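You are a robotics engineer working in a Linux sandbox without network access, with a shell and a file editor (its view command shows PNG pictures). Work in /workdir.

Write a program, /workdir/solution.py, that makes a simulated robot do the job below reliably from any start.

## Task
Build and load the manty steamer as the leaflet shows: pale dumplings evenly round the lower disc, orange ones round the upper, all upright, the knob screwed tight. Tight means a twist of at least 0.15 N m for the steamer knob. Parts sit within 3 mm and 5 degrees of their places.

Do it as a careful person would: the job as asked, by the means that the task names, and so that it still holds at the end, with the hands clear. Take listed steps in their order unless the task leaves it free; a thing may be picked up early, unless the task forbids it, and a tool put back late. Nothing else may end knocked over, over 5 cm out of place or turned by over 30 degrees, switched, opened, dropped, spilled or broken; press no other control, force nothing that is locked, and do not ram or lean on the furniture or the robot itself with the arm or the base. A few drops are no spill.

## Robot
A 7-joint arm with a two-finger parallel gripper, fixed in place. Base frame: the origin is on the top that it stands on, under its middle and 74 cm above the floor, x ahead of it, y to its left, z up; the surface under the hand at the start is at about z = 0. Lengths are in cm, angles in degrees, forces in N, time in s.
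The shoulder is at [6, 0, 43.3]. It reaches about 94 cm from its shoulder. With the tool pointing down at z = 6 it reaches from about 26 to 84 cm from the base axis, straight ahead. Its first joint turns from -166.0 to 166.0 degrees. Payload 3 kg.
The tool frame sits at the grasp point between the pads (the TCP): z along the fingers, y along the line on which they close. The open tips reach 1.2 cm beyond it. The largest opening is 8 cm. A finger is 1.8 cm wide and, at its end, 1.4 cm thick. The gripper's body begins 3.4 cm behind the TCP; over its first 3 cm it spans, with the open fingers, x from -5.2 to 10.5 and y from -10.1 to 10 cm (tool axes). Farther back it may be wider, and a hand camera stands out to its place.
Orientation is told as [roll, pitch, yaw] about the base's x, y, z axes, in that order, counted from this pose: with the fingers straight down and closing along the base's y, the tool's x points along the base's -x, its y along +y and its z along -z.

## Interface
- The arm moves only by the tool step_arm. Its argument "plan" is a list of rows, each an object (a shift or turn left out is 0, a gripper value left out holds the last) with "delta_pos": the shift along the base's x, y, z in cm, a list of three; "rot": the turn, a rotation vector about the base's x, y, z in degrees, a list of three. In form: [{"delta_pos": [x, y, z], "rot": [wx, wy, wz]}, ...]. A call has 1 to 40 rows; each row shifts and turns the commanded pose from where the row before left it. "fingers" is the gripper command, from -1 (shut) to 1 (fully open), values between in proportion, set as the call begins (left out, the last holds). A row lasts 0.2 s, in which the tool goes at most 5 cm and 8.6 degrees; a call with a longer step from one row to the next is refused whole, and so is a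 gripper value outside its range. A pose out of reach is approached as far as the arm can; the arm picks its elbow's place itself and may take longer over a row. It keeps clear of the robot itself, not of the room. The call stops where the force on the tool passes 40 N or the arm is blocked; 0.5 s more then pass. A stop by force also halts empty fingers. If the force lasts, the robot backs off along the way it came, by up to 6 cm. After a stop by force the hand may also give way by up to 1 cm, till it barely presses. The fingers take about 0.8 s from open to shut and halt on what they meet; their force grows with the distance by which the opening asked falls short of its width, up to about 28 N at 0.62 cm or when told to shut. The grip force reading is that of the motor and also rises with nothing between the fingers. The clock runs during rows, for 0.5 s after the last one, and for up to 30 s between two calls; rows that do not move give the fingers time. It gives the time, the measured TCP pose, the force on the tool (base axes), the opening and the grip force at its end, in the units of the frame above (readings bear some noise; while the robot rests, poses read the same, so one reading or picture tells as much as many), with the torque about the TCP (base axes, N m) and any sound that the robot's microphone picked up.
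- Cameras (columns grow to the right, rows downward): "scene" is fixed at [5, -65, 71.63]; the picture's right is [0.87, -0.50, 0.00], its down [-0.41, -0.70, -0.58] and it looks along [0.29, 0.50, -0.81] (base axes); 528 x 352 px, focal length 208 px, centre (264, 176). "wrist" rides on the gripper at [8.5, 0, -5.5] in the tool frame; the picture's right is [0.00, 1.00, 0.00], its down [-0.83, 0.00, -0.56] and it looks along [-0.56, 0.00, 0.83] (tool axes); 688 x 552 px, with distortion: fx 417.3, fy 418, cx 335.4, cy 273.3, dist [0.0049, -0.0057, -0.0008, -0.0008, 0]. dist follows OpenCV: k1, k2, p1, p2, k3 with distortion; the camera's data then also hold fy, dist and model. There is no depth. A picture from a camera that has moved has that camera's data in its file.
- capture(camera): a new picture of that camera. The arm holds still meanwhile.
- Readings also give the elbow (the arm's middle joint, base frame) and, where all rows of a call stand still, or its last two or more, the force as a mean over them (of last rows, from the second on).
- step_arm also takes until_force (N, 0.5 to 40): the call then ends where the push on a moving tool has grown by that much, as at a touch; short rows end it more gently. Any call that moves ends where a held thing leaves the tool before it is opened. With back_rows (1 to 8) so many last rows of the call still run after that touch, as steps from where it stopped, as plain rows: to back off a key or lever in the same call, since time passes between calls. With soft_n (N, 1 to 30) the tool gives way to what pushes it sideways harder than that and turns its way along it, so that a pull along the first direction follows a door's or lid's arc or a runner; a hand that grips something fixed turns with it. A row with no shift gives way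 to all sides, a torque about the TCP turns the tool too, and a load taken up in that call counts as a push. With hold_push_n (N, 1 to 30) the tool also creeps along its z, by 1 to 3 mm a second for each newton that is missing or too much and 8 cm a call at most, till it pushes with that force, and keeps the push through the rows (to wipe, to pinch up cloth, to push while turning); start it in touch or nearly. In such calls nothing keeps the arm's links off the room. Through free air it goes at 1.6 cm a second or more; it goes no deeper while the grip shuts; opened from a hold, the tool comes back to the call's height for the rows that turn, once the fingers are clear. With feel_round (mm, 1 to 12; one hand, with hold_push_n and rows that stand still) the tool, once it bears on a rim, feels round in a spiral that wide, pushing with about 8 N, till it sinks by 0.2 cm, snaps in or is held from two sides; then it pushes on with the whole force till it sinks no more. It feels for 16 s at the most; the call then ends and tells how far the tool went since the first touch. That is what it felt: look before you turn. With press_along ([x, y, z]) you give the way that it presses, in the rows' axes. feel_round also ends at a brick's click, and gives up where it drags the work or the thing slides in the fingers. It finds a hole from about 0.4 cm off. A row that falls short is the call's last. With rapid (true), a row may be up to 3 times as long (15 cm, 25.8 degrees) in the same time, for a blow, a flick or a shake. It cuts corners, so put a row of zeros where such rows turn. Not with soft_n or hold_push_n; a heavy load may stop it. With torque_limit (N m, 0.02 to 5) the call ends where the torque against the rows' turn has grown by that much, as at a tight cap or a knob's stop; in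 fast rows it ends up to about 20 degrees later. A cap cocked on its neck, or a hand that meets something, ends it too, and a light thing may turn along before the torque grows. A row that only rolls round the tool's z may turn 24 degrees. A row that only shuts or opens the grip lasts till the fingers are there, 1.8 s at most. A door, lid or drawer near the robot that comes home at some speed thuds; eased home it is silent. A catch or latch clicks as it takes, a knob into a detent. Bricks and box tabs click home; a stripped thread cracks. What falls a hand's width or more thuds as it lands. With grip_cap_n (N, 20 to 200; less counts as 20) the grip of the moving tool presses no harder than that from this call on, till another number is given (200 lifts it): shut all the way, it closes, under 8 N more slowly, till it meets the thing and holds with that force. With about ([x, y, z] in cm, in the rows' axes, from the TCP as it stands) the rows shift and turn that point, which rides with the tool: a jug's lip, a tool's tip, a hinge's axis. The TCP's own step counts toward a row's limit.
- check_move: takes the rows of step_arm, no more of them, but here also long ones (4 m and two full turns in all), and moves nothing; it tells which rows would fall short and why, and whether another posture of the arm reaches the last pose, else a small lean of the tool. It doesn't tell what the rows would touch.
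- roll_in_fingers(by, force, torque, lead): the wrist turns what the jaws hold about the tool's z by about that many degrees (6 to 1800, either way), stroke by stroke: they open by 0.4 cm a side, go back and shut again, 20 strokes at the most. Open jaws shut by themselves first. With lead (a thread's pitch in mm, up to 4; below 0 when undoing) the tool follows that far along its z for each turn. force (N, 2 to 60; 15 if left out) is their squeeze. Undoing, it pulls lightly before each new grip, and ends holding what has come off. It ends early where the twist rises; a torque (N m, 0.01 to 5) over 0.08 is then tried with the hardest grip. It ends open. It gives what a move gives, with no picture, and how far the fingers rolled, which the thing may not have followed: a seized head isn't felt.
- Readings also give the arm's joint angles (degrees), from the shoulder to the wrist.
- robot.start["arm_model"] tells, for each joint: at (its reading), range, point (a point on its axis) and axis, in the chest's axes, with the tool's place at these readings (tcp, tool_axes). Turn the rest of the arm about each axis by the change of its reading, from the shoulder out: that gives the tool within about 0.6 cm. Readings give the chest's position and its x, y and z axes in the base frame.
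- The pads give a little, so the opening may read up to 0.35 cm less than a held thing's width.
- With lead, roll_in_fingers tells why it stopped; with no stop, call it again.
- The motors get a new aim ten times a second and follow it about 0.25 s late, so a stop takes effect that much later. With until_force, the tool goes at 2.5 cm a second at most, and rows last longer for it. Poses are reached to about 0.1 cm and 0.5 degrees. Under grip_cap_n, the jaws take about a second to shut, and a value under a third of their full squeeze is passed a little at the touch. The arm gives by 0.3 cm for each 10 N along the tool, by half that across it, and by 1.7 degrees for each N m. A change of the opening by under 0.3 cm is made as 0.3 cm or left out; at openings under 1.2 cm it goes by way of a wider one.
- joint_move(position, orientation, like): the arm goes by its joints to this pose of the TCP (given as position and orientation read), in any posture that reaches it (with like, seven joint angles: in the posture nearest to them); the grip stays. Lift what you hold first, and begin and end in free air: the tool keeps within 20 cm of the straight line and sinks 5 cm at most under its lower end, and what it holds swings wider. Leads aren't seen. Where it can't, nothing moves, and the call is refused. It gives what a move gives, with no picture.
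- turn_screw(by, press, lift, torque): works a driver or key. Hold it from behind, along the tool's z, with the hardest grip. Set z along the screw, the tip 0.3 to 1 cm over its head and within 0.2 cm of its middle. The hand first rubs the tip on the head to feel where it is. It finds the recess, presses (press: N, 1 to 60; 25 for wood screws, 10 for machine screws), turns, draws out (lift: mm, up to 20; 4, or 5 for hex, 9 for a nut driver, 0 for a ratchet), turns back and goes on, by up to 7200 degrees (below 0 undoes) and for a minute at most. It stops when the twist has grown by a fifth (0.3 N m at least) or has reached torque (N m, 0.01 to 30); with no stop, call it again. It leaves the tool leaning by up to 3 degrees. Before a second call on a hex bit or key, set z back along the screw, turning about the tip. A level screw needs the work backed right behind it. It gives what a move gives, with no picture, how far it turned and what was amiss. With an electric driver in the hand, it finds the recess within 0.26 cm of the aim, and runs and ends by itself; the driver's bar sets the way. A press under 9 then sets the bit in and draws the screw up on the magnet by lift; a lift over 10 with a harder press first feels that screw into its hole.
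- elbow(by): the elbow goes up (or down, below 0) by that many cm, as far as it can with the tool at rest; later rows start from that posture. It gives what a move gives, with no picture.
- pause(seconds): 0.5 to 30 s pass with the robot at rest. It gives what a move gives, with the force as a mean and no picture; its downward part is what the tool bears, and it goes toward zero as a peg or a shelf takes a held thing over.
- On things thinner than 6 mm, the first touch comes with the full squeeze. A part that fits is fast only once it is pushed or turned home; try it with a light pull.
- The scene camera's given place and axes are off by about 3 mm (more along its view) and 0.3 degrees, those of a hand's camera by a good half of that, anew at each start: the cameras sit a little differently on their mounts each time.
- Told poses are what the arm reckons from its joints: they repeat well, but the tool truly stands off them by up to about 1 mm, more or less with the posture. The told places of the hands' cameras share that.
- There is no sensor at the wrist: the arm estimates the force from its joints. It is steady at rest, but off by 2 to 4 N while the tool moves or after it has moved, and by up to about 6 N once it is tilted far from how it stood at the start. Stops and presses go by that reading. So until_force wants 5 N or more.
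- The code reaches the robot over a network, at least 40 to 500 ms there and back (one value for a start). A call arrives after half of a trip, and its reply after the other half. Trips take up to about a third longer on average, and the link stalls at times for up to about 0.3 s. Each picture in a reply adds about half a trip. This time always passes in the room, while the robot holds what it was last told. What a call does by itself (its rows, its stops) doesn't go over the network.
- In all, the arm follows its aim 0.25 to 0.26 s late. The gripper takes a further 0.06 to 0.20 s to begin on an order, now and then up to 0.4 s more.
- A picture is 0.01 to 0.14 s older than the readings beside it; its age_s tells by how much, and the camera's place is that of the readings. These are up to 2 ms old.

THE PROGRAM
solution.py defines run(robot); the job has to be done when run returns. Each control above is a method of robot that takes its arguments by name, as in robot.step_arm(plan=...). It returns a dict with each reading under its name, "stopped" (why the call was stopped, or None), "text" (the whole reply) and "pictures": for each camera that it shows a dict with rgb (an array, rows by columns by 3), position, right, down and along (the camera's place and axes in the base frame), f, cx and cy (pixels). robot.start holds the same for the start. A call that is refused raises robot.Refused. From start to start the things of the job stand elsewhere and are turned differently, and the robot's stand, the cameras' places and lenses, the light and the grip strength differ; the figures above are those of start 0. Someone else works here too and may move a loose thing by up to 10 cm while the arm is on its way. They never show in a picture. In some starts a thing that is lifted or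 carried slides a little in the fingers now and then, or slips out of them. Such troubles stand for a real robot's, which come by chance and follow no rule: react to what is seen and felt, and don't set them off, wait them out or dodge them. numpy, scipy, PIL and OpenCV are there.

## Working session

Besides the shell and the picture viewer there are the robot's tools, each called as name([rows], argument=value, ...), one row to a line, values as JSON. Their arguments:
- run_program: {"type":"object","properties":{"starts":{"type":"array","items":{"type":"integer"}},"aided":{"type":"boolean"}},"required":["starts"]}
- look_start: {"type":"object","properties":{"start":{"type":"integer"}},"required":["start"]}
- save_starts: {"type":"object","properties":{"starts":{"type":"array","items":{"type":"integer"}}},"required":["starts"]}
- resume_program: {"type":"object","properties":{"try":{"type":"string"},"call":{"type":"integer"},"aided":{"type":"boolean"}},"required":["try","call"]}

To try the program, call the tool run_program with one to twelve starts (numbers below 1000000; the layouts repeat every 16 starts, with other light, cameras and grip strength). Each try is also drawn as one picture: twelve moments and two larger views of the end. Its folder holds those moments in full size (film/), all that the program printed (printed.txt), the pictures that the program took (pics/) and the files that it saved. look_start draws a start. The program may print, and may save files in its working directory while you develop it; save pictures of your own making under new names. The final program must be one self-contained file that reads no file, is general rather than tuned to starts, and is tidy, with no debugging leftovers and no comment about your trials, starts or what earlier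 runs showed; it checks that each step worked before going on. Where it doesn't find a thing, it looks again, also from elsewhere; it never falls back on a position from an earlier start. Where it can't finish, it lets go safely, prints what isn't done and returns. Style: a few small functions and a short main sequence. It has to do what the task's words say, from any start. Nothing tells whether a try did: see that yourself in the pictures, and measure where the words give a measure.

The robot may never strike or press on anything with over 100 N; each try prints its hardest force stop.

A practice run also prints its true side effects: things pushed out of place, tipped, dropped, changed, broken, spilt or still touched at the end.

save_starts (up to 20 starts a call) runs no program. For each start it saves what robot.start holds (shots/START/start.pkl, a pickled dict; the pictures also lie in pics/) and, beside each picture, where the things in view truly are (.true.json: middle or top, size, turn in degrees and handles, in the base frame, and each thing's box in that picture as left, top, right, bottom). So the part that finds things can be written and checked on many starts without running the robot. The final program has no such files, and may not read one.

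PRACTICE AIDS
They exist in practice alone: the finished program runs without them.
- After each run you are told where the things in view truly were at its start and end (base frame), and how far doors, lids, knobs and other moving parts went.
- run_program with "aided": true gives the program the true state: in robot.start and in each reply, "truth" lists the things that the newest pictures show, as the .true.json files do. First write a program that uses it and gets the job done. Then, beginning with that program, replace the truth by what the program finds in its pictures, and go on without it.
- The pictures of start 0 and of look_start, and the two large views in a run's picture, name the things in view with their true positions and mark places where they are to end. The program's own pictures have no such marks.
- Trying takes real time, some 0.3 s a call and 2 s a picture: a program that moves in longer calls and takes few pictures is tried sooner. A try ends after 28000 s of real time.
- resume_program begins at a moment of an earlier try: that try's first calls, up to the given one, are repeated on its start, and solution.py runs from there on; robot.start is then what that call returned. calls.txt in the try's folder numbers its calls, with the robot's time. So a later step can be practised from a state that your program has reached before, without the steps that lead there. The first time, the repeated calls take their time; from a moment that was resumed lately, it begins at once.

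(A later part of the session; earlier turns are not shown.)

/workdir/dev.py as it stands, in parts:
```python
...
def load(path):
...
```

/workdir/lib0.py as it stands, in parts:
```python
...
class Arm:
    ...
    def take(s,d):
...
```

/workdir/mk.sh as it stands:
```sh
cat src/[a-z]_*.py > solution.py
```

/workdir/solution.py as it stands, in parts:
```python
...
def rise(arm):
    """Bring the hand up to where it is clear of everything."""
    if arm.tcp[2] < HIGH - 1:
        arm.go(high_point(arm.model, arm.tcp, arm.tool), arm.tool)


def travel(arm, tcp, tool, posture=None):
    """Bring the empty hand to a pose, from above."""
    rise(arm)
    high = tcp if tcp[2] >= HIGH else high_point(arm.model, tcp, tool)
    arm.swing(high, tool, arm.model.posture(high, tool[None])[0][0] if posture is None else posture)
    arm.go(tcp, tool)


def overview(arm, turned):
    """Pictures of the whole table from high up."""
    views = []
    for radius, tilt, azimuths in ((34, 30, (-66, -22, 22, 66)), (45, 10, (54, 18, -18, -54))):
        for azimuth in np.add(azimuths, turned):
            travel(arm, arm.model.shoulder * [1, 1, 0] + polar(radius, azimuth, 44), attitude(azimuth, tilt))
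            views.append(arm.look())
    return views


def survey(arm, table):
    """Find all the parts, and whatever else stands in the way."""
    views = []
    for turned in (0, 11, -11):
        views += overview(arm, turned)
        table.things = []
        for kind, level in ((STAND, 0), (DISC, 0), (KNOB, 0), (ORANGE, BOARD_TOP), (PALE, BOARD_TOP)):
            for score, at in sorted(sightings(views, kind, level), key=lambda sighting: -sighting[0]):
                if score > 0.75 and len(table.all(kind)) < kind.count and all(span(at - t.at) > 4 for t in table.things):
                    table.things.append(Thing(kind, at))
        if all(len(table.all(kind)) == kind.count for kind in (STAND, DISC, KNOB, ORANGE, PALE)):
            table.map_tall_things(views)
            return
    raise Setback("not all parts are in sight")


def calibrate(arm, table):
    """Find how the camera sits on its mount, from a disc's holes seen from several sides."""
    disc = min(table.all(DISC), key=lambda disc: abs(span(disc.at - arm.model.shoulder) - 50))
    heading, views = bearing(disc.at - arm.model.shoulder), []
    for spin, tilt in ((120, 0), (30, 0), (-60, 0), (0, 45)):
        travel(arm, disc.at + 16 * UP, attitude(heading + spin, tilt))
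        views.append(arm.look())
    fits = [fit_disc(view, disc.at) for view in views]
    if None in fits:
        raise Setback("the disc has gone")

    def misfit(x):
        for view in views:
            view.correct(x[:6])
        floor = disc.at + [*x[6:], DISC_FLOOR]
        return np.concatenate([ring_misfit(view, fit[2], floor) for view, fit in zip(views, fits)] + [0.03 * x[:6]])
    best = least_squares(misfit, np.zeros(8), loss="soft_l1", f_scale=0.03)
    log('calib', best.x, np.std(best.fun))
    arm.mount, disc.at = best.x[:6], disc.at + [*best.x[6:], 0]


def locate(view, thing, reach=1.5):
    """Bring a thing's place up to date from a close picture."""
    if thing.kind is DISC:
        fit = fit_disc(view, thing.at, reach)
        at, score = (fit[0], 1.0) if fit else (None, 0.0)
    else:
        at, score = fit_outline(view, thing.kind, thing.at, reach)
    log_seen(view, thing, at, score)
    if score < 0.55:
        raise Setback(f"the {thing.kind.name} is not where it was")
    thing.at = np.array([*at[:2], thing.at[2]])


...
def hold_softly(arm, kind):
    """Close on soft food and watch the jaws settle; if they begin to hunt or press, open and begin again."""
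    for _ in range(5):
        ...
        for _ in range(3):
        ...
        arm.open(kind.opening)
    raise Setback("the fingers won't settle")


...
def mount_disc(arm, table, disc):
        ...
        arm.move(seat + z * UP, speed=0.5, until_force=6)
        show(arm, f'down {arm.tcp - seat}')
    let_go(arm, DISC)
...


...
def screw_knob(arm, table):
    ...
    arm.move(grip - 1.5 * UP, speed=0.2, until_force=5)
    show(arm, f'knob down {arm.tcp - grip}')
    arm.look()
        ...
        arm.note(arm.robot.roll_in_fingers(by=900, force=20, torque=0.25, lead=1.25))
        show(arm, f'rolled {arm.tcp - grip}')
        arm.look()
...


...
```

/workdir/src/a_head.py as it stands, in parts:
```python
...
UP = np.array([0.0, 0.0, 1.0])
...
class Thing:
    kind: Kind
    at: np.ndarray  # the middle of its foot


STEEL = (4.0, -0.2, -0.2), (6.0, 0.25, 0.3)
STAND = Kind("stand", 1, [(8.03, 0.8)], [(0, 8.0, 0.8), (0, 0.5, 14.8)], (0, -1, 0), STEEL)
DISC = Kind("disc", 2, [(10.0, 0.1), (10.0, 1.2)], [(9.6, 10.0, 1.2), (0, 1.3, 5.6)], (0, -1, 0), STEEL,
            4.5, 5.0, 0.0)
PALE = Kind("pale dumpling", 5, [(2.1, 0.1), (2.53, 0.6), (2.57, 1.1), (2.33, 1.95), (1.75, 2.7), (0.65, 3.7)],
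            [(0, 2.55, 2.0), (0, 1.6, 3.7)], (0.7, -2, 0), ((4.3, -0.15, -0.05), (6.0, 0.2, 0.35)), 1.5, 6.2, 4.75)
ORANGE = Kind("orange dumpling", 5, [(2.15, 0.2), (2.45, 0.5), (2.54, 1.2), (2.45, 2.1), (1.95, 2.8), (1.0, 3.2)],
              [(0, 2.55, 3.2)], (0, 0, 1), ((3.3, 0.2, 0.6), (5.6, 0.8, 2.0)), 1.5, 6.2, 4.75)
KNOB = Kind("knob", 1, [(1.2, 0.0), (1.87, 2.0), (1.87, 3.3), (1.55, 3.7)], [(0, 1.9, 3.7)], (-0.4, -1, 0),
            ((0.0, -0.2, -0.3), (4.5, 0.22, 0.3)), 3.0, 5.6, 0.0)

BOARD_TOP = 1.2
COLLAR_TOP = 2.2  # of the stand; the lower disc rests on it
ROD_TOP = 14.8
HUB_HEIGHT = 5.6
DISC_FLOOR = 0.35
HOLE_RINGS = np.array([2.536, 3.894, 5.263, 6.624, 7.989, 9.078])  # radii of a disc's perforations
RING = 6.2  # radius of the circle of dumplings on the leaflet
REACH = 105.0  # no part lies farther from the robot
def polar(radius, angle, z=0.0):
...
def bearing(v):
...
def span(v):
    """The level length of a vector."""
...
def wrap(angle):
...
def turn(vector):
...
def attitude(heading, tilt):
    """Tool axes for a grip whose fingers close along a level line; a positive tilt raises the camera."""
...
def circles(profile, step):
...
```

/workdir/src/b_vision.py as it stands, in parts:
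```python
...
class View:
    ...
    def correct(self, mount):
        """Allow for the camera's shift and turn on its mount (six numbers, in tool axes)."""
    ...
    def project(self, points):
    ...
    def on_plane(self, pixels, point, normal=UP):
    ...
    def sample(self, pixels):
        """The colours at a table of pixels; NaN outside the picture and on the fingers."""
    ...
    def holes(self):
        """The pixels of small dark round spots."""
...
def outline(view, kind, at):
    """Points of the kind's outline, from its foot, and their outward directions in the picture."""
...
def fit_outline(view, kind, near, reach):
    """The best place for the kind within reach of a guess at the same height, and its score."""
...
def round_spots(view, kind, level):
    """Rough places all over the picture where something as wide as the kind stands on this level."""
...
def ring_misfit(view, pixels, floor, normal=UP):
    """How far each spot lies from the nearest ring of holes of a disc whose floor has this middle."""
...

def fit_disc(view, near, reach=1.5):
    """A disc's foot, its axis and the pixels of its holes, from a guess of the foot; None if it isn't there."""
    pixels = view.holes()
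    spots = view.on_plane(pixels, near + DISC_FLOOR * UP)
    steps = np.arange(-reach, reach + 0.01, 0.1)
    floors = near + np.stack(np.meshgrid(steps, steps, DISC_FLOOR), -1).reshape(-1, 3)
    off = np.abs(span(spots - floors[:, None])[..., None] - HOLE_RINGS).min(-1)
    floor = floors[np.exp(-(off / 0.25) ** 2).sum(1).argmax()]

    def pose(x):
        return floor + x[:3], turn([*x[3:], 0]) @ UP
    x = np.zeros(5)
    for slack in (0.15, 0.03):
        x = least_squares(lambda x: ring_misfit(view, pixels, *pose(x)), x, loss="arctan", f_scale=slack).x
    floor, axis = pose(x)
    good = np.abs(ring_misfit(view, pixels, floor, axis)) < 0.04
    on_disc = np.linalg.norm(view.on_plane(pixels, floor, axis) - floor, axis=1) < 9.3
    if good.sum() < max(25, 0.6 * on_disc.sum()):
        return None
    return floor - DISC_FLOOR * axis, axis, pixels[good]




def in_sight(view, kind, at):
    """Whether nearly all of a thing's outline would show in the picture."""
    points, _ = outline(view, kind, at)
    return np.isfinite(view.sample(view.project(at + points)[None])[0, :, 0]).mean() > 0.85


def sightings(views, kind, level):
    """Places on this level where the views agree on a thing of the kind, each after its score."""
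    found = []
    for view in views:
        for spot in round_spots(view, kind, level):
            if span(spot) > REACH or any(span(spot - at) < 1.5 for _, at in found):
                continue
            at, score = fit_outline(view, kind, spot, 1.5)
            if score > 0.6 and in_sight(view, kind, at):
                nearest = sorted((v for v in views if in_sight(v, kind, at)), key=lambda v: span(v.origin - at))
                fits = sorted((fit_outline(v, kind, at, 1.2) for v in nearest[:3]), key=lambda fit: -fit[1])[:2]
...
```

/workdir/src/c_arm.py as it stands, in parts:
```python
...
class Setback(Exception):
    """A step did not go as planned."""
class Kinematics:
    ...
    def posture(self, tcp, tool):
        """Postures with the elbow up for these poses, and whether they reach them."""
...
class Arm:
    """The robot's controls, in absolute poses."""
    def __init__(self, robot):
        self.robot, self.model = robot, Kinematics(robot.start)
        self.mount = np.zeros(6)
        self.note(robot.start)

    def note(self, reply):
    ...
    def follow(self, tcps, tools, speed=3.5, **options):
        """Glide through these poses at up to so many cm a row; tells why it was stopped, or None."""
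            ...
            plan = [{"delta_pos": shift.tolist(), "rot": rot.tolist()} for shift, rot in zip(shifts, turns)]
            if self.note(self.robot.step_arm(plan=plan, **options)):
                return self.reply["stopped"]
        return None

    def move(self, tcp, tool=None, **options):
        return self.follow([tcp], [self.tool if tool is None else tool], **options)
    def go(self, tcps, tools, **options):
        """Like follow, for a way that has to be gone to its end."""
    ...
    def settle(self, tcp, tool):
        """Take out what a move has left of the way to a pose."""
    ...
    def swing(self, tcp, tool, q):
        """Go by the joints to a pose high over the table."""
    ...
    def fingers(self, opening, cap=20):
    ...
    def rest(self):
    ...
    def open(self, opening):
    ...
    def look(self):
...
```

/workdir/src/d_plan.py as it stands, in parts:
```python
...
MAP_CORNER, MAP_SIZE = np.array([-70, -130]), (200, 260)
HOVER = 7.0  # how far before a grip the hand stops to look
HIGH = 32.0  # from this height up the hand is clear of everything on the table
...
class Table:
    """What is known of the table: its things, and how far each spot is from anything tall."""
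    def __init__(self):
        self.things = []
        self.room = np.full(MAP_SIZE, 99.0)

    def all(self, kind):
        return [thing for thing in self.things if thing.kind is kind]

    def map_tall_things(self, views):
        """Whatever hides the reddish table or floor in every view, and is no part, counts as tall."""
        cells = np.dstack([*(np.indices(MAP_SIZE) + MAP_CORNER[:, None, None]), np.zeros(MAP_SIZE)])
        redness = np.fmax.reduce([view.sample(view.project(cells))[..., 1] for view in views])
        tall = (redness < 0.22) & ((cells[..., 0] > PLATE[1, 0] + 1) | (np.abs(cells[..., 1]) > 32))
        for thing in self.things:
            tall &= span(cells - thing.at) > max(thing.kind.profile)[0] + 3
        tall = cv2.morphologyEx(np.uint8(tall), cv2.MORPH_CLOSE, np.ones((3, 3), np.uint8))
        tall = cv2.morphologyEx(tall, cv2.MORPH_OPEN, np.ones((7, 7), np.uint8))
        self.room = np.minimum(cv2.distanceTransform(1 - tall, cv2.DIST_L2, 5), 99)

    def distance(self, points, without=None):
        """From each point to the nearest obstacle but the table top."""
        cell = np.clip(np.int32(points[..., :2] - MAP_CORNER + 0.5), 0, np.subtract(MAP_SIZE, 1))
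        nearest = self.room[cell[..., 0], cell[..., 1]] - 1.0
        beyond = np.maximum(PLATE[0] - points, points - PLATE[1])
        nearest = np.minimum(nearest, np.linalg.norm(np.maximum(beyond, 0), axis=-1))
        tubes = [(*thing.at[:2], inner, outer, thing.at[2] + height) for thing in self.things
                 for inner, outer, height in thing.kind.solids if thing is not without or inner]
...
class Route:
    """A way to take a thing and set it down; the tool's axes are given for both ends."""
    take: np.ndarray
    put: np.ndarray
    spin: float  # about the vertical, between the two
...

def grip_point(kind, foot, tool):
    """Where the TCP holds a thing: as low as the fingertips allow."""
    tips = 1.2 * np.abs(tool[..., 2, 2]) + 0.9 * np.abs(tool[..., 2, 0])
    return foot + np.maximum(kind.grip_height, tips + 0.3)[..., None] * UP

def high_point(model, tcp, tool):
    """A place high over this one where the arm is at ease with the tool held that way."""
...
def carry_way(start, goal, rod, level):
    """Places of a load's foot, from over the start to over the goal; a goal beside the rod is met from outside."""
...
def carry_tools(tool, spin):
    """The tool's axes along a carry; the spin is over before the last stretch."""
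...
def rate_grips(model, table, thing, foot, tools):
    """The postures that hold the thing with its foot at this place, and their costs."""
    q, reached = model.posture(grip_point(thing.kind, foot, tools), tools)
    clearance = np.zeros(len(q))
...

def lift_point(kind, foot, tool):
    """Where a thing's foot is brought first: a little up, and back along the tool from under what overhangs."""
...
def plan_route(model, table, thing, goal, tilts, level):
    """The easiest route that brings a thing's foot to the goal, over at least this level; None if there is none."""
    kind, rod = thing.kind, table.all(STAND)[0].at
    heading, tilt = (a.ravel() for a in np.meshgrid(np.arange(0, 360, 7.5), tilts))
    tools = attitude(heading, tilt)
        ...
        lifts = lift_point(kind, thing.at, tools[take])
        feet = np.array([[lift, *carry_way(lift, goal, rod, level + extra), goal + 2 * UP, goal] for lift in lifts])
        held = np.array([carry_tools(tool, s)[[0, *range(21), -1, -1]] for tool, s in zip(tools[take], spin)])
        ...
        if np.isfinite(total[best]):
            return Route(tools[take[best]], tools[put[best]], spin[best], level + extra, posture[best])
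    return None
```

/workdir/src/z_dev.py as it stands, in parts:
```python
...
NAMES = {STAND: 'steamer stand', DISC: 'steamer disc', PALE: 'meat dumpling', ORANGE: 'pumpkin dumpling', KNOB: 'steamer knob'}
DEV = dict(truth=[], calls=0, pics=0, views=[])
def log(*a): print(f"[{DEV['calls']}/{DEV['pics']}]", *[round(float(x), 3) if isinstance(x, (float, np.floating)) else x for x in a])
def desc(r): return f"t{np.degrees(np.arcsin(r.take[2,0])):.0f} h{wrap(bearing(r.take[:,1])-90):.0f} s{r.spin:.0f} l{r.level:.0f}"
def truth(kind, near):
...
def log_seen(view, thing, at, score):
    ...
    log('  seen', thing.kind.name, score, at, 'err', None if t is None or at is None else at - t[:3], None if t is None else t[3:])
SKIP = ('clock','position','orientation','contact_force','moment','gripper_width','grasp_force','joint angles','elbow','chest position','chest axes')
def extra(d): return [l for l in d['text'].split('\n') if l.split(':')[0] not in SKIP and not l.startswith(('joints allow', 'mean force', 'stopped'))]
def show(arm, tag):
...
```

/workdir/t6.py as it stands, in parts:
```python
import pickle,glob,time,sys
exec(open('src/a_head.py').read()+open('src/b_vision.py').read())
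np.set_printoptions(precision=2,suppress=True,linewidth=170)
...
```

```bash
cd /workdir && python - <<'E'
s=open('src/a_head.py').read()
s=s.replace('''    at: np.ndarray  # the middle of its foot
''','''    at: np.ndarray  # the middle of its foot
    fixed: bool = False  # it has its place on the steamer
    short: float = 0.0  # how far the fingers stop short of their usual grip on it
''')
open('src/a_head.py','w').write(s)

s=open('src/b_vision.py').read()
a=s.index('def fit_disc('); 
s=s[:a]+'''def fit_disc(view, near, reach=1.5):
    """A disc's foot, its axis and the pixels of its holes, from a guess of the foot; None if it isn't there."""
    pixels = view.holes()
    floor = near + DISC_FLOOR * UP
    spots = view.on_plane(pixels, floor)
    for width, step in ((reach, 0.25), (0.3, 0.1)):
        steps = np.arange(-width, width + 0.01, step)
        floors = floor + np.stack(np.meshgrid(steps, steps, 0.0), -1).reshape(-1, 3)
        off = np.abs(span(spots - floors[:, None])[..., None] - HOLE_RINGS).min(-1)
        floor = floors[np.exp(-(off / 0.25) ** 2).sum(1).argmax()]
    if (span(spots - floor) < 9.5).sum() < 25:
        return None

    def pose(x):
        return floor + x[:3], turn([*x[3:], 0]) @ UP
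    x = np.zeros(5)
    for slack in (0.15, 0.03):
        x = least_squares(lambda x: ring_misfit(view, pixels, *pose(x)), x, loss="arctan", f_scale=slack).x
    floor, axis = pose(x)
    good = np.abs(ring_misfit(view, pixels, floor, axis)) < 0.04
    on_disc = np.linalg.norm(view.on_plane(pixels, floor, axis) - floor, axis=1) < 9.4
    if good.sum() < max(25, 0.5 * on_disc.sum()) or np.linalg.norm(x[:3]) > 2.5:
        return None
    return floor - DISC_FLOOR * axis, axis, pixels[good]


def in_sight(view, kind, at):
    """Whether nearly all of a thing's outline would show in the picture."""
    points, _ = outline(view, kind, at)
    return np.isfinite(view.sample(view.project(at + points)[None])[0, :, 0]).mean() > 0.85


def sightings(views, kind, levels, ground):
    """Places where the views agree on a thing of the kind, the surest first, each after its score.

    It is sought on these levels, and ground(view, spot) tells what it would really stand on.
    """
    found = []
    for view, spot in [(view, spot) for view in views for level in levels for spot in round_spots(view, kind, level)]:
        spot = view.on_plane(view.project(spot[None]), ground(view, spot) * UP)[0]
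        if span(spot) > REACH or any(span(spot - at) < 1.0 for _, at in found):
            continue
        at, score = fit_outline(view, kind, spot, 1.5)
        if score > 0.6 and in_sight(view, kind, at):
            nearest = sorted((v for v in views if in_sight(v, kind, at)), key=lambda v: span(v.origin - at))
            fits = sorted((fit_outline(v, kind, at, 1.2) for v in nearest[:3]), key=lambda fit: -fit[1])[:2]
            found.append((sum(score for _, score in fits) / (len(fits) + 0.05), fits[0][0]))
    return sorted(found, key=lambda sighting: -sighting[0])
'''
open('src/b_vision.py','w').write(s)

s=open('src/c_arm.py').read()
s=s.replace('''        self.mount = np.zeros(6)
        self.note(robot.start)''','''        self.mount = np.zeros(6)
        self.load, self.trail = None, []  # the thing in the fingers, and the poses since it was gripped
        self.note(robot.start)''')
s=s.replace('''            if self.note(self.robot.step_arm(plan=plan, **options)):
                return self.reply["stopped"]
        return None
''','''            if self.note(self.robot.step_arm(plan=plan, **options)):
                break
        self.trail += list(zip(tcps, tools.as_matrix()))[:np.linalg.norm(tcps - self.tcp, axis=1).argmin() + 1]
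        return self.reply["stopped"]
''')
open('src/c_arm.py','w').write(s)

s=open('src/d_plan.py').read()
s=s.replace('''    def all(self, kind):
        return [thing for thing in self.things if thing.kind is kind]
''','''    def all(self, kind):
        return [thing for thing in self.things if thing.kind is kind]

    def loose(self, kind):
        return [thing for thing in self.all(kind) if not thing.fixed]

    @property
    def rod(self):
        return self.all(STAND)[0].at

    @property
    def top(self):
        """The highest disc on the rod, or else the stand."""
        return max(self.all(STAND) + [disc for disc in self.all(DISC) if disc.fixed], key=lambda thing: thing.at[2])

    def ground(self, view, spot):
        """The height of what a small thing at this spot stands on: a disc, a board or the red table."""
        under = [disc.at[2] + DISC_FLOOR for disc in self.all(DISC) if span(spot - disc.at) < 9.5]
        around = view.sample(view.project(spot + circles([(3.2, 0.0)], 10))[None])[0, :, 1]
        return max(under) if under else 0.0 if (around > 0.45).sum() > (around < 0.45).sum() else BOARD_TOP
''')
s=s.replace('''        self.things = []
''','''        self.things = []
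        self.vacant = []  # places that discs were taken from
''')
s=s.replace('''def grip_point(kind, foot, tool):''','''def grip_point(thing, foot, tool):''')
s=s.replace('''np.maximum(kind.grip_height, tips + 0.3)[..., None] * UP''','''np.maximum(thing.kind.grip_height, tips + 0.3)[..., None] * UP - thing.short * tool[..., 2]''')
s=s.replace("grip_point(thing.kind,","grip_point(thing,").replace("grip_point(kind,","grip_point(thing,")
s=s.replace("def lift_point(kind, foot, tool)","def lift_point(foot, tool)").replace("lift_point(kind, ","lift_point(")
s=s.replace("kind, rod = thing.kind, table.all(STAND)[0].at\n    ","").replace("goal, rod, level + extra","goal, table.rod, level + extra")
s=s.replace('''    take: np.ndarray
''','''    thing: Thing
    take: np.ndarray
''').replace("Route(tools[take[best]]","Route(thing, tools[take[best]]")
open('src/d_plan.py','w').write(s)
E
cat > src/e_find.py <<'E'
# ---------------------------------------------------------------- taking stock

def rise(arm):
    """Bring the hand up to where it is clear of everything."""
    if arm.tcp[2] < HIGH - 1:
        arm.go(high_point(arm.model, arm.tcp, arm.tool), arm.tool)


def travel(arm, tcp, tool, posture=None):
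    """Bring the empty hand to a pose, from above."""
    rise(arm)
    high = tcp if tcp[2] >= HIGH else high_point(arm.model, tcp, tool)
    arm.swing(high, tool, arm.model.posture(high, tool[None])[0][0] if posture is None else posture)
    if tcp[2] < HIGH:
        arm.go(tcp, tool)


def locate(view, thing, reach=1.5):
    """Bring a thing's place up to date from a close picture; tells how far it has changed."""
    if thing.kind is DISC:
        at, axis, _ = fit_disc(view, thing.at, reach) or (None, None, None)
        seen = at is not None and abs(at[2] - thing.at[2]) < 0.6 and span(axis) < 0.07
        log_seen(view, thing, at, float(seen))
    else:
        at, score = fit_outline(view, thing.kind, thing.at, reach)
        seen = score > 0.55
        log_seen(view, thing, at, score)
        if not seen and cheat(thing) is not None: at, seen = cheat(thing), True
    if not seen:
        raise Setback(f"the {thing.kind.name} is not where it was")
    change = (at - thing.at) * [1, 1, 0]
    thing.at = thing.at + change
    return change


def locate_steamer(view, table, reach=1.5):
    top = table.top
    change = locate(view, top, reach)
    for thing in table.things:
        if thing.fixed and thing is not top:
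            thing.at = thing.at + change


def view_from_above(arm, at, height):
    """A picture straight down on a place."""
    tool = attitude(bearing(at - arm.model.shoulder), 34)
    arm.open(8.0)
    travel(arm, at * [1, 1, 0] + height * UP - tool @ CAMERA * [1, 1, 0], tool)
    return arm.look()


def overview(arm, turned):
    """Pictures of the whole table from high up."""
    views = []
    arm.open(8.0)
    for radius, tilt, azimuths in ((34, 30, (-66, -22, 22, 66)), (46, 10, (60, 30, 0, -30, -60))):
        for azimuth in np.add(azimuths, turned):
            travel(arm, arm.model.shoulder * [1, 1, 0] + polar(radius, azimuth, 44), attitude(azimuth, tilt))
            views.append(arm.look())
    return views


def find_loose_parts(views, table):
    table.things = [thing for thing in table.things if thing.fixed]
    for kind in KINDS:
        if len(table.all(kind)) == kind.count:
            continue
        if kind in (STAND, DISC):
            found = sightings(views, kind, [0.0], lambda view, spot: 0.0)
        else:
            floors = [disc.at[2] + DISC_FLOOR for disc in table.all(DISC) if disc is table.top]
            found = sightings(views, kind, [BOARD_TOP] + floors, table.ground)
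        log('found', kind.name, [(round(float(s), 2), *a.round(1).tolist()) for s, a in found][:kind.count + 2] if DEV['surveys'] else [round(float(s), 2) for s, a in found])
        for score, at in found:
            taken = any(np.linalg.norm(at - thing.at) < (10 if kind is DISC else 4) for thing in table.things)
            if score > 0.72 and not taken and len(table.all(kind)) < kind.count:
                table.things.append(Thing(kind, at))
    DEV['surveys'] += 1
    return [kind.name for kind in KINDS if len(table.all(kind)) < kind.count]


def survey(arm, table):
    """Find all the parts, and whatever else stands in the way."""
    if any(thing.fixed for thing in table.things):
        locate_steamer(view_from_above(arm, table.rod, 28), table, reach=11)
    views = []
    for turned in (0, 11, -11):
        views += overview(arm, turned)
        missing = find_loose_parts(views, table)
        if not missing:
            table.map_tall_things(views)
            return
    raise Setback(f"a {missing[0]} is nowhere to be seen")


def calibrate(arm, table):
    """Find how the camera sits on its mount, from a disc's holes seen from several sides."""
    disc = min(table.all(DISC), key=lambda disc: abs(span(disc.at - arm.model.shoulder) - 45))
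    heading, views = bearing(disc.at - arm.model.shoulder), []
    for spin, tilt in ((120, 0), (30, 0), (-60, 0), (0, 45)):
        travel(arm, disc.at + 16 * UP, attitude(heading + spin, tilt))
        views.append(arm.look())
    fits = [fit_disc(view, disc.at) for view in views]
    if not all(fits):
        raise Setback("the disc is not where it was")

    def misfit(x):
        for view in views:
            view.correct(x[:6])
        floor = disc.at + [*x[6:], DISC_FLOOR]
        return np.concatenate([ring_misfit(view, fit[2], floor) for view, fit in zip(views, fits)] + [0.15 * x[:6]])
    best = least_squares(misfit, np.zeros(8), loss="soft_l1", f_scale=0.03)
    log('calib', best.x, np.std(best.fun))
    if np.std(best.fun) > 0.06:
        raise Setback("the pictures of the disc don't agree")
    arm.mount, disc.at = best.x[:6], disc.at + [*best.x[6:], 0]


E
cat > src/f_job.py <<'E'
# ---------------------------------------------------------------- handling

def hold_softly(arm, kind):
    """Close on soft food and watch the jaws settle; if they begin to hunt or press, open and begin again."""
    for _ in range(5):
        arm.fingers(kind.squeeze)
        jaw = []
        for _ in range(3):
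            jaw.append((arm.opening, arm.reply['grasp_force']))
            if arm.reply["grasp_force"] > 7 or arm.opening < kind.squeeze - 0.35:
                break
            arm.rest()
        else:
            if abs(arm.opening - kind.squeeze) < 0.35:
                log('     jaw', *jaw)
                return
        log('     JAW EVENT', *jaw)
        arm.open(kind.opening)
    raise Setback("the fingers won't settle")


def hold_firmly(arm, kind):
    arm.fingers(0, cap=200)
    arm.rest()
    if arm.opening < 2.0:
        raise Setback(f"the fingers missed the {kind.name}")


def holding(arm):
    """Whether the load is still between the fingers."""
    kind = arm.load.kind
    if not kind.squeeze:
        return arm.opening > 2.0
    foot = arm.tcp - grip_point(arm.load, np.zeros(3), arm.tool)
    score = fit_outline(arm.look(), kind, foot, 1.0)[1]
    log('     holding', score, truth(kind, foot))
    return score > 0.3


def pick(arm, route):
    thing, tool = route.thing, route.take
    arm.open(thing.kind.opening)
    travel(arm, grip_point(thing, thing.at, tool) - HOVER * tool[:, 2], tool, route.posture)
    if span(locate(arm.look(), thing)) > 1.0:
        raise Setback(f"the {thing.kind.name} has been moved")
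    grip = grip_point(thing, thing.at, tool)
    arm.go(grip - 4 * tool[:, 2], tool)
    arm.go(grip, tool, speed=1.0, until_force=8)
    locate(arm.look(), thing, 0.8)
    arm.settle(grip_point(thing, thing.at, tool), tool)
    (hold_softly if thing.kind.squeeze else hold_firmly)(arm, thing.kind)
    arm.load, arm.trail, thing.fixed = thing, [], False
    show(arm, 'closed')


def carry(arm, table, route, goal):
    """Bring the load to the route's level over the goal."""
    thing = route.thing
    lift = lift_point(thing.at, route.take)
    feet, tools = carry_way(lift, goal, table.rod, route.level), carry_tools(route.take, route.spin)
    arm.go(grip_point(thing, lift, route.take), route.take, speed=1.5)
    arm.go(grip_point(thing, feet, tools), tools)
    show(arm, 'carried')


def let_go(arm, opening):
    """Open the fingers and back off along them."""
    arm.open(opening)
    arm.load = None
    arm.go(arm.tcp - HOVER * arm.tool[:, 2], arm.tool, speed=2.0)


def set_down(arm, route, goal):
    thing = route.thing
    grip = grip_point(thing, goal, route.put)
    arm.go(grip + 0.6 * UP, route.put, speed=1.0)
    arm.settle(grip, route.put)
    thing.at = goal
    let_go(arm, thing.kind.opening)


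def clear_hand(arm):
    """After a setback: take a load back the way it came, let go and withdraw."""
    if arm.load and arm.trail and holding(arm):
        tcps, tools = zip(*arm.trail[::-1])
        arm.follow(np.array(tcps), np.array(tools), speed=1.0, until_force=8)
    if arm.tcp[2] < ROD_TOP + 5:
        let_go(arm, max(arm.opening, arm.load.kind.opening if arm.load else 5.0))
    arm.load = None
    rise(arm)


def find_route(arm, table, thing, goal, tilts, level):
    for thing.short in (0.0, 0.4, 0.8)[:3 if thing.kind.squeeze else 1]:
        route = plan_route(arm.model, table, thing, goal, tilts, level)
        if route:
            log('route', thing.kind.name, thing.at, goal, desc(route), thing.short)
            return route
    log('no route', thing.kind.name, thing.at, goal)
    return None


def bring_nearer(arm, table, things):
    """Set a thing that lies awkwardly on a free part of the table, where it can be gripped afresh."""
    for thing in things:
        for place in sorted(table.vacant, key=lambda place: abs(span(place - arm.model.shoulder) - 50)):
            route = span(place - thing.at) > 3 and find_route(arm, table, thing, place, ALL_TILTS, 6.0)
            if route:
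                pick(arm, route)
                carry(arm, table, route, place)
                set_down(arm, route, place)
                return
    raise Setback(f"there is no way to bring the {things[0].kind.name}")


# ---------------------------------------------------------------- the steps of the leaflet

def bring_over_rod(arm, table, route):
    """Sight the rod in the posture that will meet it, then fetch the part and hold it over the rod."""
    arm.open(8.0)
    travel(arm, table.rod + 22 * UP, route.put)
    locate_steamer(arm.look(), table)
    pick(arm, route)
    carry(arm, table, route, table.rod)


def line_up_disc(arm, over):
    """Bring the held disc's foot to this place, level, by its holes."""
    for _ in range(4):
        expected = arm.tcp - DISC.grip_height * UP
        foot, axis, _ = fit_disc(arm.look(), expected) or (None, None, None)
        log('in hand', None if foot is None else foot - over, axis, truth(DISC, expected))
        if foot is None or np.linalg.norm(foot - expected) > 0.8 or span(axis) > 0.07:
            raise Setback("the disc has slipped in the fingers")
        if span(foot - over) < 0.05 and span(axis) < 0.012:
            break
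        levelled = Rotation.align_vectors(UP, axis)[0].as_matrix()
        arm.settle(over + levelled @ (arm.tcp - foot), levelled @ arm.tool)
    return foot


def lower_on_rod(arm, depth):
    """Go down by this much; where the bore catches on the rod, feel for the way."""
    seat = arm.tcp - depth * UP
    for _ in range(4):
        arm.move(np.r_[arm.tcp[:2], seat[2]], speed=0.5, until_force=6)
        show(arm, f'down {arm.tcp - seat}')
        if arm.tcp[2] < seat[2] + 0.4:
            return
        arm.note(arm.robot.step_arm(plan=[{}] * 3, hold_push_n=8, feel_round=3, press_along=[0, 0, -1]))
        show(arm, f'felt {arm.tcp - seat}')
    raise Setback("the disc won't go down the rod")


def mount_disc(arm, table, seat):
    tilts = (52, 56) if seat == COLLAR_TOP else (-20, -10, 0, 10, 20, 30, 40, 50)
    food = np.mean([thing.at for thing in table.loose(PALE) or table.loose(ORANGE)], 0)
    discs = sorted(table.loose(DISC), key=lambda disc: span(disc.at - food))
    route = next(filter(None, (find_route(arm, table, disc, table.rod + seat * UP, tilts, ROD_TOP + 1.2)
                               for disc in discs)), None)
    if route is None:
        raise Setback("there is no way to bring a disc")
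    disc = route.thing
    bring_over_rod(arm, table, route)
    foot = line_up_disc(arm, table.rod + (ROD_TOP + 0.6) * UP)
    lower_on_rod(arm, foot[2] - seat)
    table.vacant.append(disc.at)
    disc.at = table.rod + seat * UP
    let_go(arm, DISC.opening)
    locate(arm.look(), disc)
    disc.fixed = table.all(STAND)[0].fixed = True


def place_dumpling(arm, table, kind, slots):
    """Bring one dumpling to one of these free places, told from the disc's foot."""
    shoulder, disc = arm.model.shoulder, table.top
    dumplings = sorted(table.loose(kind), key=lambda thing: span(thing.at - shoulder))
    slots = sorted(slots, key=lambda slot: -span(disc.at + slot - shoulder))
    pairs = [(abs(i - j), abs(span(thing.at - shoulder) - 50), thing, slot)
             for i, thing in enumerate(dumplings) for j, slot in enumerate(slots)]
    pairs += [(-1, 0, thing, slot) for thing in dumplings for slot in slots if span(disc.at + slot - thing.at) < 3]
    for _, _, thing, slot in sorted(pairs, key=lambda pair: pair[:2]):
        blocked = any(span(disc.at + slot - other.at) < 5.2 for other in dumplings if other is not thing)
        route = not blocked and find_route(arm, table, thing, disc.at + slot, ALL_TILTS, max(6.0, disc.at[2] + 2.5))
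        if route:
            pick(arm, route)
            carry(arm, table, route, disc.at + slot)
            locate_steamer(arm.look(), table)
            set_down(arm, route, disc.at + slot)
            view = arm.look()
            locate_steamer(view, table)
            locate(view, thing)
            thing.fixed = True
            log('   off', thing.at - disc.at - slot)
            return
    bring_nearer(arm, table, dumplings)


def free_slots(table, kind):
    """The places of the ring, from the disc's foot, that have no dumpling yet."""
    slots = polar(RING, table.phase + 72 * np.arange(5), DISC_FLOOR)
    return [slot for slot in slots
            if not any(thing.fixed and span(table.top.at + slot - thing.at) < 3 for thing in table.all(kind))]


def check_ring(arm, table, kind):
    """Measure the ring from above and release the dumplings that are out of place; tells the worst miss."""
    view = view_from_above(arm, table.rod, table.top.at[2] + 16)
    locate_steamer(view, table)
    for thing in table.all(kind):
        thing.fixed = False
        locate(view, thing)
        thing.fixed = True
    offsets = np.array([thing.at - table.top.at for thing in table.all(kind)])
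    turned = wrap(5 * (bearing(offsets) - table.phase)) / 5
    if kind is PALE:
        table.phase += np.median(turned)
    misses = span(offsets - polar(RING, bearing(offsets) - turned + (np.median(turned) if kind is PALE else 0)))
    log('RING', kind.name, misses, span(offsets), turned)
    for thing, miss in zip(table.all(kind), misses):
        thing.fixed = miss < 0.17
    return misses.max()


def load_disc(arm, table, kind):
    for _ in range(4):
        for _ in range(2 * kind.count):
            if table.loose(kind):
                place_dumpling(arm, table, kind, free_slots(table, kind))
        check_ring(arm, table, kind)
        if not table.loose(kind):
            return
    raise Setback(f"the {kind.name}s won't stay in their places")


def screw_knob(arm, table):
    knob = table.all(KNOB)[0]
    route = find_route(arm, table, knob, table.rod + ROD_TOP * UP, (0,), ROD_TOP + 1.2)
    if route is None:
        bring_nearer(arm, table, [knob])
        return screw_knob(arm, table)
    bring_over_rod(arm, table, route)
    goal = table.rod + ROD_TOP * UP
    grip = grip_point(knob, goal, route.put)
    arm.settle(grip + 0.5 * UP, route.put)
    arm.look()
    arm.move(grip - 1.5 * UP, speed=0.2, until_force=5)
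    show(arm, f'knob down {arm.tcp - grip}')
    arm.look()
    for _ in range(3):
        arm.note(arm.robot.roll_in_fingers(by=900, force=20, torque=0.25, lead=1.25))
        show(arm, f'rolled {arm.tcp - grip}')
        arm.look()
        log(truth(KNOB, goal), truth(STAND, goal), truth(ORANGE, goal))
    let_go(arm, KNOB.opening)


STEPS = [("the lower disc", mount_disc, COLLAR_TOP), ("the pale dumplings", load_disc, PALE),
         ("the upper disc", mount_disc, COLLAR_TOP + HUB_HEIGHT), ("the orange dumplings", load_disc, ORANGE),
         ("the knob", screw_knob)]


def run(robot):
    arm, table, steps = Arm(robot), Table(), list(STEPS)
    for _ in range(ATTEMPTS):
        try:
            survey(arm, table)
            if not arm.mount.any():
                calibrate(arm, table)
                table.phase = bearing(table.rod - arm.model.shoulder)
            while steps:
                _, step, *details = steps[0]
                step(arm, table, *details)
                del steps[0]
            rise(arm)
            print("The steamer is built and loaded.")
            return
        except Setback as setback:
            print(f"Setback: {setback}")
            log('SETBACK', setback)
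            clear_hand(arm)
    print("Not done:", ", ".join(name for name, *_ in steps))
E
python - <<'E'
s=open('/workdir/src/a_head.py').read()
s=s.replace("\nBOARD_TOP =","KINDS = STAND, DISC, KNOB, ORANGE, PALE\n\nBOARD_TOP =")
open('/workdir/src/a_head.py','w').write(s)
s=open('/workdir/src/d_plan.py').read()
s=s.replace("HOVER = 7.0","CAMERA = np.array([8.5, 0, -5.5])  # in tool axes\nALL_TILTS = -50, -40, -30, -20, -10, 0, 10, 20, 30, 37, 44, 51\nATTEMPTS = 3\nHOVER = 7.0")
open('/workdir/src/d_plan.py','w').write(s)
s=open('/workdir/src/z_dev.py').read()
s=s.replace("views=[])","views=[], surveys=0)")
s=s.replace("SKIP =","""def cheat(thing):
    t = truth(thing.kind, thing.at)
    if t is not None and np.linalg.norm(t[:3] - thing.at) < .6 and t[3] < 5:
        log('CHEAT'); return t[:3]
SKIP =""")
open('/workdir/src/z_dev.py','w').write(s)
E
sh mk.sh; python -c "import solution"
```

```text
(no output)
```

run_program(starts=[6], aided=true)

```text
start 6: the program ran to its end; ended at 516 s after 290 calls; force stops 0; side effects: none; picture: runs/017_start6/film.png
truly, at the start (base frame, cm): steamer stand middle [56.6, -18.9, 7.4], turned -59.0 degrees; steamer disc middle [38.9, 0.0, 2.8], turned -74.0 degrees; meat dumpling middle [20.2, -18.1, 3.1], turned -49.0 degrees; meat dumpling middle [25.6, -24.8, 3.1], turned 1.0 degrees; meat dumpling middle [31.5, -31.2, 3.1], turned 51.0 degrees; meat dumpling middle [28.4, -16.8, 3.1], turned 101.0 degrees; meat dumpling middle [34.0, -23.4, 3.1], turned 151.0 degrees; steamer disc middle [81.2, -32.5, 2.8], turned -49.0 degrees; pumpkin dumpling middle [57.2, -42.8, 2.8], turned -59.0 degrees; pumpkin dumpling middle [61.5, -50.2, 2.8], turned -9.0 degrees; pumpkin dumpling middle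 [66.3, -57.5, 2.8], turned 41.0 degrees; pumpkin dumpling middle [65.5, -42.8, 2.8], turned 91.0 degrees; pumpkin dumpling middle [69.9, -50.2, 2.8], turned 141.0 degrees; steamer knob middle [47.9, -36.2, 1.9], turned -64.0 degrees; steamer leaflet middle [76.7, 2.8, 13.3], turned -45.0 degrees; meat dumpling board middle [28.4, -22.4, 0.6], turned -49.0 degrees
truly, at the end (base frame, cm): steamer stand middle [56.6, -18.9, 7.4], turned -59.0 degrees; steamer disc middle [56.7, -18.8, 5.0], turned -103.0 degrees; meat dumpling middle [62.2, -21.0, 4.4], turned -34.0 degrees; meat dumpling middle [56.4, -25.0, 4.4], turned -15.0 degrees; meat dumpling middle [50.7, -20.4, 4.4], turned -9.0 degrees; meat dumpling middle [38.9, 0.0, 1.9], turned 138.0 degrees; meat dumpling middle [53.3, -13.7, 4.4], turned -171.0 degrees; steamer disc middle [81.2, -32.5, 2.8], turned -49.0 degrees; pumpkin dumpling middle [57.2, -42.8, 2.8], turned -59.0 degrees; pumpkin dumpling middle [61.5, -50.2, 2.8], turned -9.0 degrees; pumpkin dumpling middle [66.3, -57.5, 2.8], turned 41.0 degrees; pumpkin dumpling middle [65.5, -42.8, 2.8], turned 91.0 degrees; pumpkin dumpling middle [69.9, -50.2, 2.8], turned 141.0 degrees; steamer knob middle [47.9, -36.2, 1.9], turned -64.0 degrees
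```

```bash
cd /workdir && grep -v '^$' runs/017_start6/printed.txt | grep -v "carried\|closed\|seen disc 1.0\|jaw\|left the tool" | cut -c1-220
```

```text
[19/9] found stand [0.95]
[19/9] found disc [0.96, 0.95]
[19/9] found knob [0.96]
[19/9] found orange dumpling [0.96, 0.95, 0.93, 0.92]
[19/9] found pale dumpling [0.96, 0.94, 0.93, 0.93, 0.89, 0.89, 0.83, 0.82, 0.66, 0.61, 0.58, 0.55, 0.53, 0.53, 0.48]
[37/18] found stand [(0.96, 56.4, -18.8, 0.0)]
[37/18] found disc [(0.97, 81.1, -32.5, 0.0), (0.96, 38.8, -0.1, 0.0)]
[37/18] found knob [(0.96, 47.6, -36.1, 0.0)]
[37/18] found orange dumpling [(0.96, 61.3, -50.2, 1.2), (0.95, 65.4, -42.7, 1.2), (0.95, 69.8, -50.2, 1.2), (0.95, 69.8, -50.3, 1.2), (0.92, 57.0, -42.6, 1.2), (0.92, 66.1, -57.5, 1.2)]
[37/18] found pale dumpling [(0.96, 28.2, -16.7, 1.2), (0.94, 33.8, -23.4, 1.2), (0.94, 33.8, -23.4, 1.2), (0.92, 31.4, -31.2, 1.2), (0.92, 31.4, -31.2, 1.2), (0.92, 31.4, -31.2, 1.2), (0.92, 31.4, -31.2, 1.2)]
[52/22] calib [-0.03  0.04 -0.06 -0.02  0.08 -0.13  0.06  0.04] 0.012
[52/22] route disc [38.82 -0.03  0.  ] [ 56.37 -18.84   2.2 ] t56 h-75 s-30 l16 0.0
[56/23]   seen stand 0.961 [ 56.64 -18.79   0.  ] err [0.04 0.11 0.  ] [  0. -59.]
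[73/26] in hand [-0.05  0.14  0.59] [ 0. -0.  1.] [  56.7  -18.6   15.9    0.  -103. ]
[77/27] in hand [-0.02 -0.06 -0.01] [-0. -0.  1.] [  56.7  -18.8   15.3    0.  -103. ]
[81/28] in hand [ 0.01 -0.01  0.01] [-0. -0.  1.] [  56.7  -18.8   15.3    0.  -103. ]
[82/28]       > step_arm stopped in row 10: the force on the tool changed by as much as was asked; the commanded pose now lies on the row's line, as far along as the tool got []
[82/28]    down [-0.05  0.01 11.05] F [3.3, 2.6, -6.3] M [0.11, 0.08, 0.08] w 2.55 g 44.4 [-40  36   5 112  52  69  32]
[83/28]    felt [-0.1   0.    3.08] F [0.8, 1.4, -4.5] M [0.0, -0.03, 0.18] w 2.55 g 43.7 [-39  47   5 107  53  65  27]
[84/28]    down [-0.05 -0.03  0.01] F [-0.3, 0.2, -3.9] M [0.1, 0.06, 0.15] w 2.55 g 44.2 [-39  51   5 104  54  64  26]
[88/29] route pale dumpling [ 31.41 -31.24   1.2 ] [ 50.59 -20.47   2.55] t-10 h75 s-60 l6 0.0
[94/30]   seen pale dumpling 0.946 [ 31.37 -31.19   1.2 ] err [-0.13  0.01  0.  ] [ 0. 51.]
[97/31]   seen pale dumpling 0.776 [ 31.37 -31.15   1.2 ] err [-0.13  0.05  0.  ] [ 0. 51.]
[115/33]   seen pale dumpling 0.774 [ 50.56 -20.43   2.55] err [-0.14 -0.03  0.05] [ 0. -9.]
[115/33]    off [-0.06  0.03  0.  ]
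[115/33] route pale dumpling [ 33.78 -23.42   1.2 ] [ 53.17 -13.63   2.55] t-10 h-98 s38 l6 0.0
[119/34]   seen pale dumpling 0.42 [ 33.91 -23.47   1.2 ] err [-0.09 -0.07  0.  ] [  0. 151.]
[119/34] CHEAT
[119/34] CHEAT
[122/35]   seen pale dumpling 0.419 [ 34.05 -23.71   1.2 ] err [ 0.05 -0.31  0.  ] [  0. 151.]
[122/35] CHEAT
[122/35] CHEAT
[137/37]   seen pale dumpling 0.811 [ 53.2  -13.75   2.55] err [-0.1  -0.05  0.05] [   0. -171.]
[137/37]    off [-0.01 -0.05  0.  ]
[137/37] route pale dumpling [ 25.45 -24.73   1.2 ] [ 56.36 -25.07   2.55] t-10 h105 s-15 l6 0.0
[141/38]   seen pale dumpling 0.877 [ 25.53 -24.79   1.2 ] err [-0.07  0.01  0.  ] [0. 1.]
[144/39]   seen pale dumpling 0.676 [ 25.49 -24.76   1.2 ] err [-0.11  0.04  0.  ] [0. 1.]
[158/41]   seen pale dumpling 0.664 [ 56.2  -25.05   2.55] err [-0.2  -0.05  0.05] [  0. -15.]
[158/41]    off [-0.07 -0.06  0.  ]
[158/41] no route pale dumpling [ 28.19 -16.71   1.2 ] [ 60.4  -13.94   2.55]
[158/41] route pale dumpling [ 19.95 -18.04   1.2 ] [ 62.35 -20.97   2.55] t-20 h150 s15 l6 0.0
[162/42]   seen pale dumpling 0.947 [ 20.12 -18.1    1.2 ] err [-0.08 -0.    0.  ] [  0. -49.]
[165/43]   seen pale dumpling 0.227 [ 19.41 -18.06   1.2 ] err [-0.79  0.04  0.  ] [  0. -49.]
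[165/43] CHEAT
[165/43] CHEAT
[183/45]   seen pale dumpling 0.713 [ 62.11 -21.05   2.55] err [-0.09 -0.05  0.05] [  0. -34.]
[183/45]    off [-0.19  0.01  0.  ]
[183/45] no route pale dumpling [ 28.19 -16.71   1.2 ] [ 60.36 -14.03   2.55]
[183/45] route pale dumpling [ 28.19 -16.71   1.2 ] [38.83 -0.02  0.  ] t10 h-38 s37 l6 0.0
[187/46]   seen pale dumpling 0.929 [ 28.27 -16.73   1.2 ] err [-0.13  0.07  0.  ] [  0. 101.]
[190/47]   seen pale dumpling 0.666 [ 28.28 -16.71   1.2 ] err [-0.12  0.09  0.  ] [  0. 101.]
[206/47] no route pale dumpling [38.83 -0.02  0.  ] [ 60.36 -14.03   2.55]
Setback: there is no way to bring the pale dumpling
[206/47] SETBACK there is no way to bring the pale dumpling
[232/57] found disc [(0.95, 81.2, -32.3, 0.0)]
[232/57] found knob [(0.96, 47.7, -36.0, 0.0)]
[232/57] found orange dumpling [(0.96, 61.5, -50.0, 1.2), (0.95, 65.5, -42.6, 1.2), (0.93, 57.1, -42.6, 1.2), (0.92, 69.9, -50.1, 1.2), (0.92, 57.5, -43.2, 0.0)]
[232/57] found pale dumpling [(0.98, 38.9, -0.0, 0.0), (0.94, 53.1, -13.6, 2.5), (0.92, 50.5, -20.3, 2.5), (0.92, 50.5, -20.3, 2.5), (0.92, 50.5, -20.3, 2.5), (0.87, 56.2, -25.0, 2.5), (0.76, 62.5, -21.2, 2.5)]
[250/66] found disc [(0.97, 81.2, -32.3, 0.0), (0.51, 56.6, -19.9, 0.0)]
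[250/66] found knob [(0.96, 47.7, -36.0, 0.0)]
[250/66] found orange dumpling [(0.96, 61.5, -50.0, 1.2), (0.96, 61.5, -50.1, 1.2), (0.95, 65.5, -42.6, 1.2), (0.95, 70.0, -50.1, 1.2), (0.95, 70.0, -50.1, 1.2), (0.93, 57.1, -42.6, 1.2), (0.92, 57.5, -43.2, 0.0)]
[250/66] found pale dumpling [(0.98, 38.8, 0.0, 0.0), (0.94, 53.1, -13.6, 2.5), (0.93, 62.2, -21.0, 2.5), (0.92, 50.5, -20.3, 2.5), (0.92, 50.5, -20.3, 2.5), (0.92, 50.5, -20.3, 2.5), (0.92, 50.5, -20.3, 2.5)]
[250/66] no route pale dumpling [38.81  0.05  0.  ] [ 60.41 -14.02   2.55]
Setback: there is no way to bring the pale dumpling
[250/66] SETBACK there is no way to bring the pale dumpling
[272/76] found disc [(0.95, 81.1, -32.4, 0.0)]
[272/76] found knob [(0.95, 47.7, -36.0, 0.0)]
[272/76] found orange dumpling [(0.96, 61.5, -50.1, 1.2), (0.95, 65.4, -42.6, 1.2), (0.92, 69.9, -50.1, 1.2), (0.92, 57.1, -42.5, 1.2), (0.92, 57.1, -42.5, 1.2), (0.91, 57.5, -43.1, 0.0)]
[272/76] found pale dumpling [(0.98, 38.8, 0.1, 0.0), (0.95, 53.1, -13.6, 2.5), (0.92, 50.5, -20.3, 2.5), (0.92, 50.5, -20.3, 2.5), (0.92, 50.5, -20.3, 2.5), (0.92, 50.5, -20.3, 2.5), (0.92, 50.5, -20.3, 2.5)]
[290/85] found disc [(0.97, 81.1, -32.4, 0.0), (0.51, 56.6, -19.9, 0.0)]
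[290/85] found knob [(0.95, 47.7, -36.0, 0.0)]
[290/85] found orange dumpling [(0.96, 61.4, -50.0, 1.2), (0.96, 61.4, -50.1, 1.2), (0.96, 65.4, -42.6, 1.2), (0.95, 69.9, -50.1, 1.2), (0.94, 69.9, -50.1, 1.2), (0.92, 57.1, -42.5, 1.2), (0.92, 57.1, -42.5, 1.2)]
[290/85] found pale dumpling [(0.98, 38.8, 0.0, 0.0), (0.95, 53.1, -13.6, 2.5), (0.92, 56.2, -24.9, 2.5), (0.92, 50.5, -20.3, 2.5), (0.92, 50.5, -20.3, 2.5), (0.92, 50.5, -20.3, 2.5), (0.92, 50.5, -20.3, 2.5)]
[290/85] no route pale dumpling [38.79  0.04  0.  ] [ 60.41 -14.     2.55]
Setback: there is no way to bring the pale dumpling
[290/85] SETBACK there is no way to bring the pale dumpling
Not done: the pale dumplings, the upper disc, the orange dumplings, the knob
```

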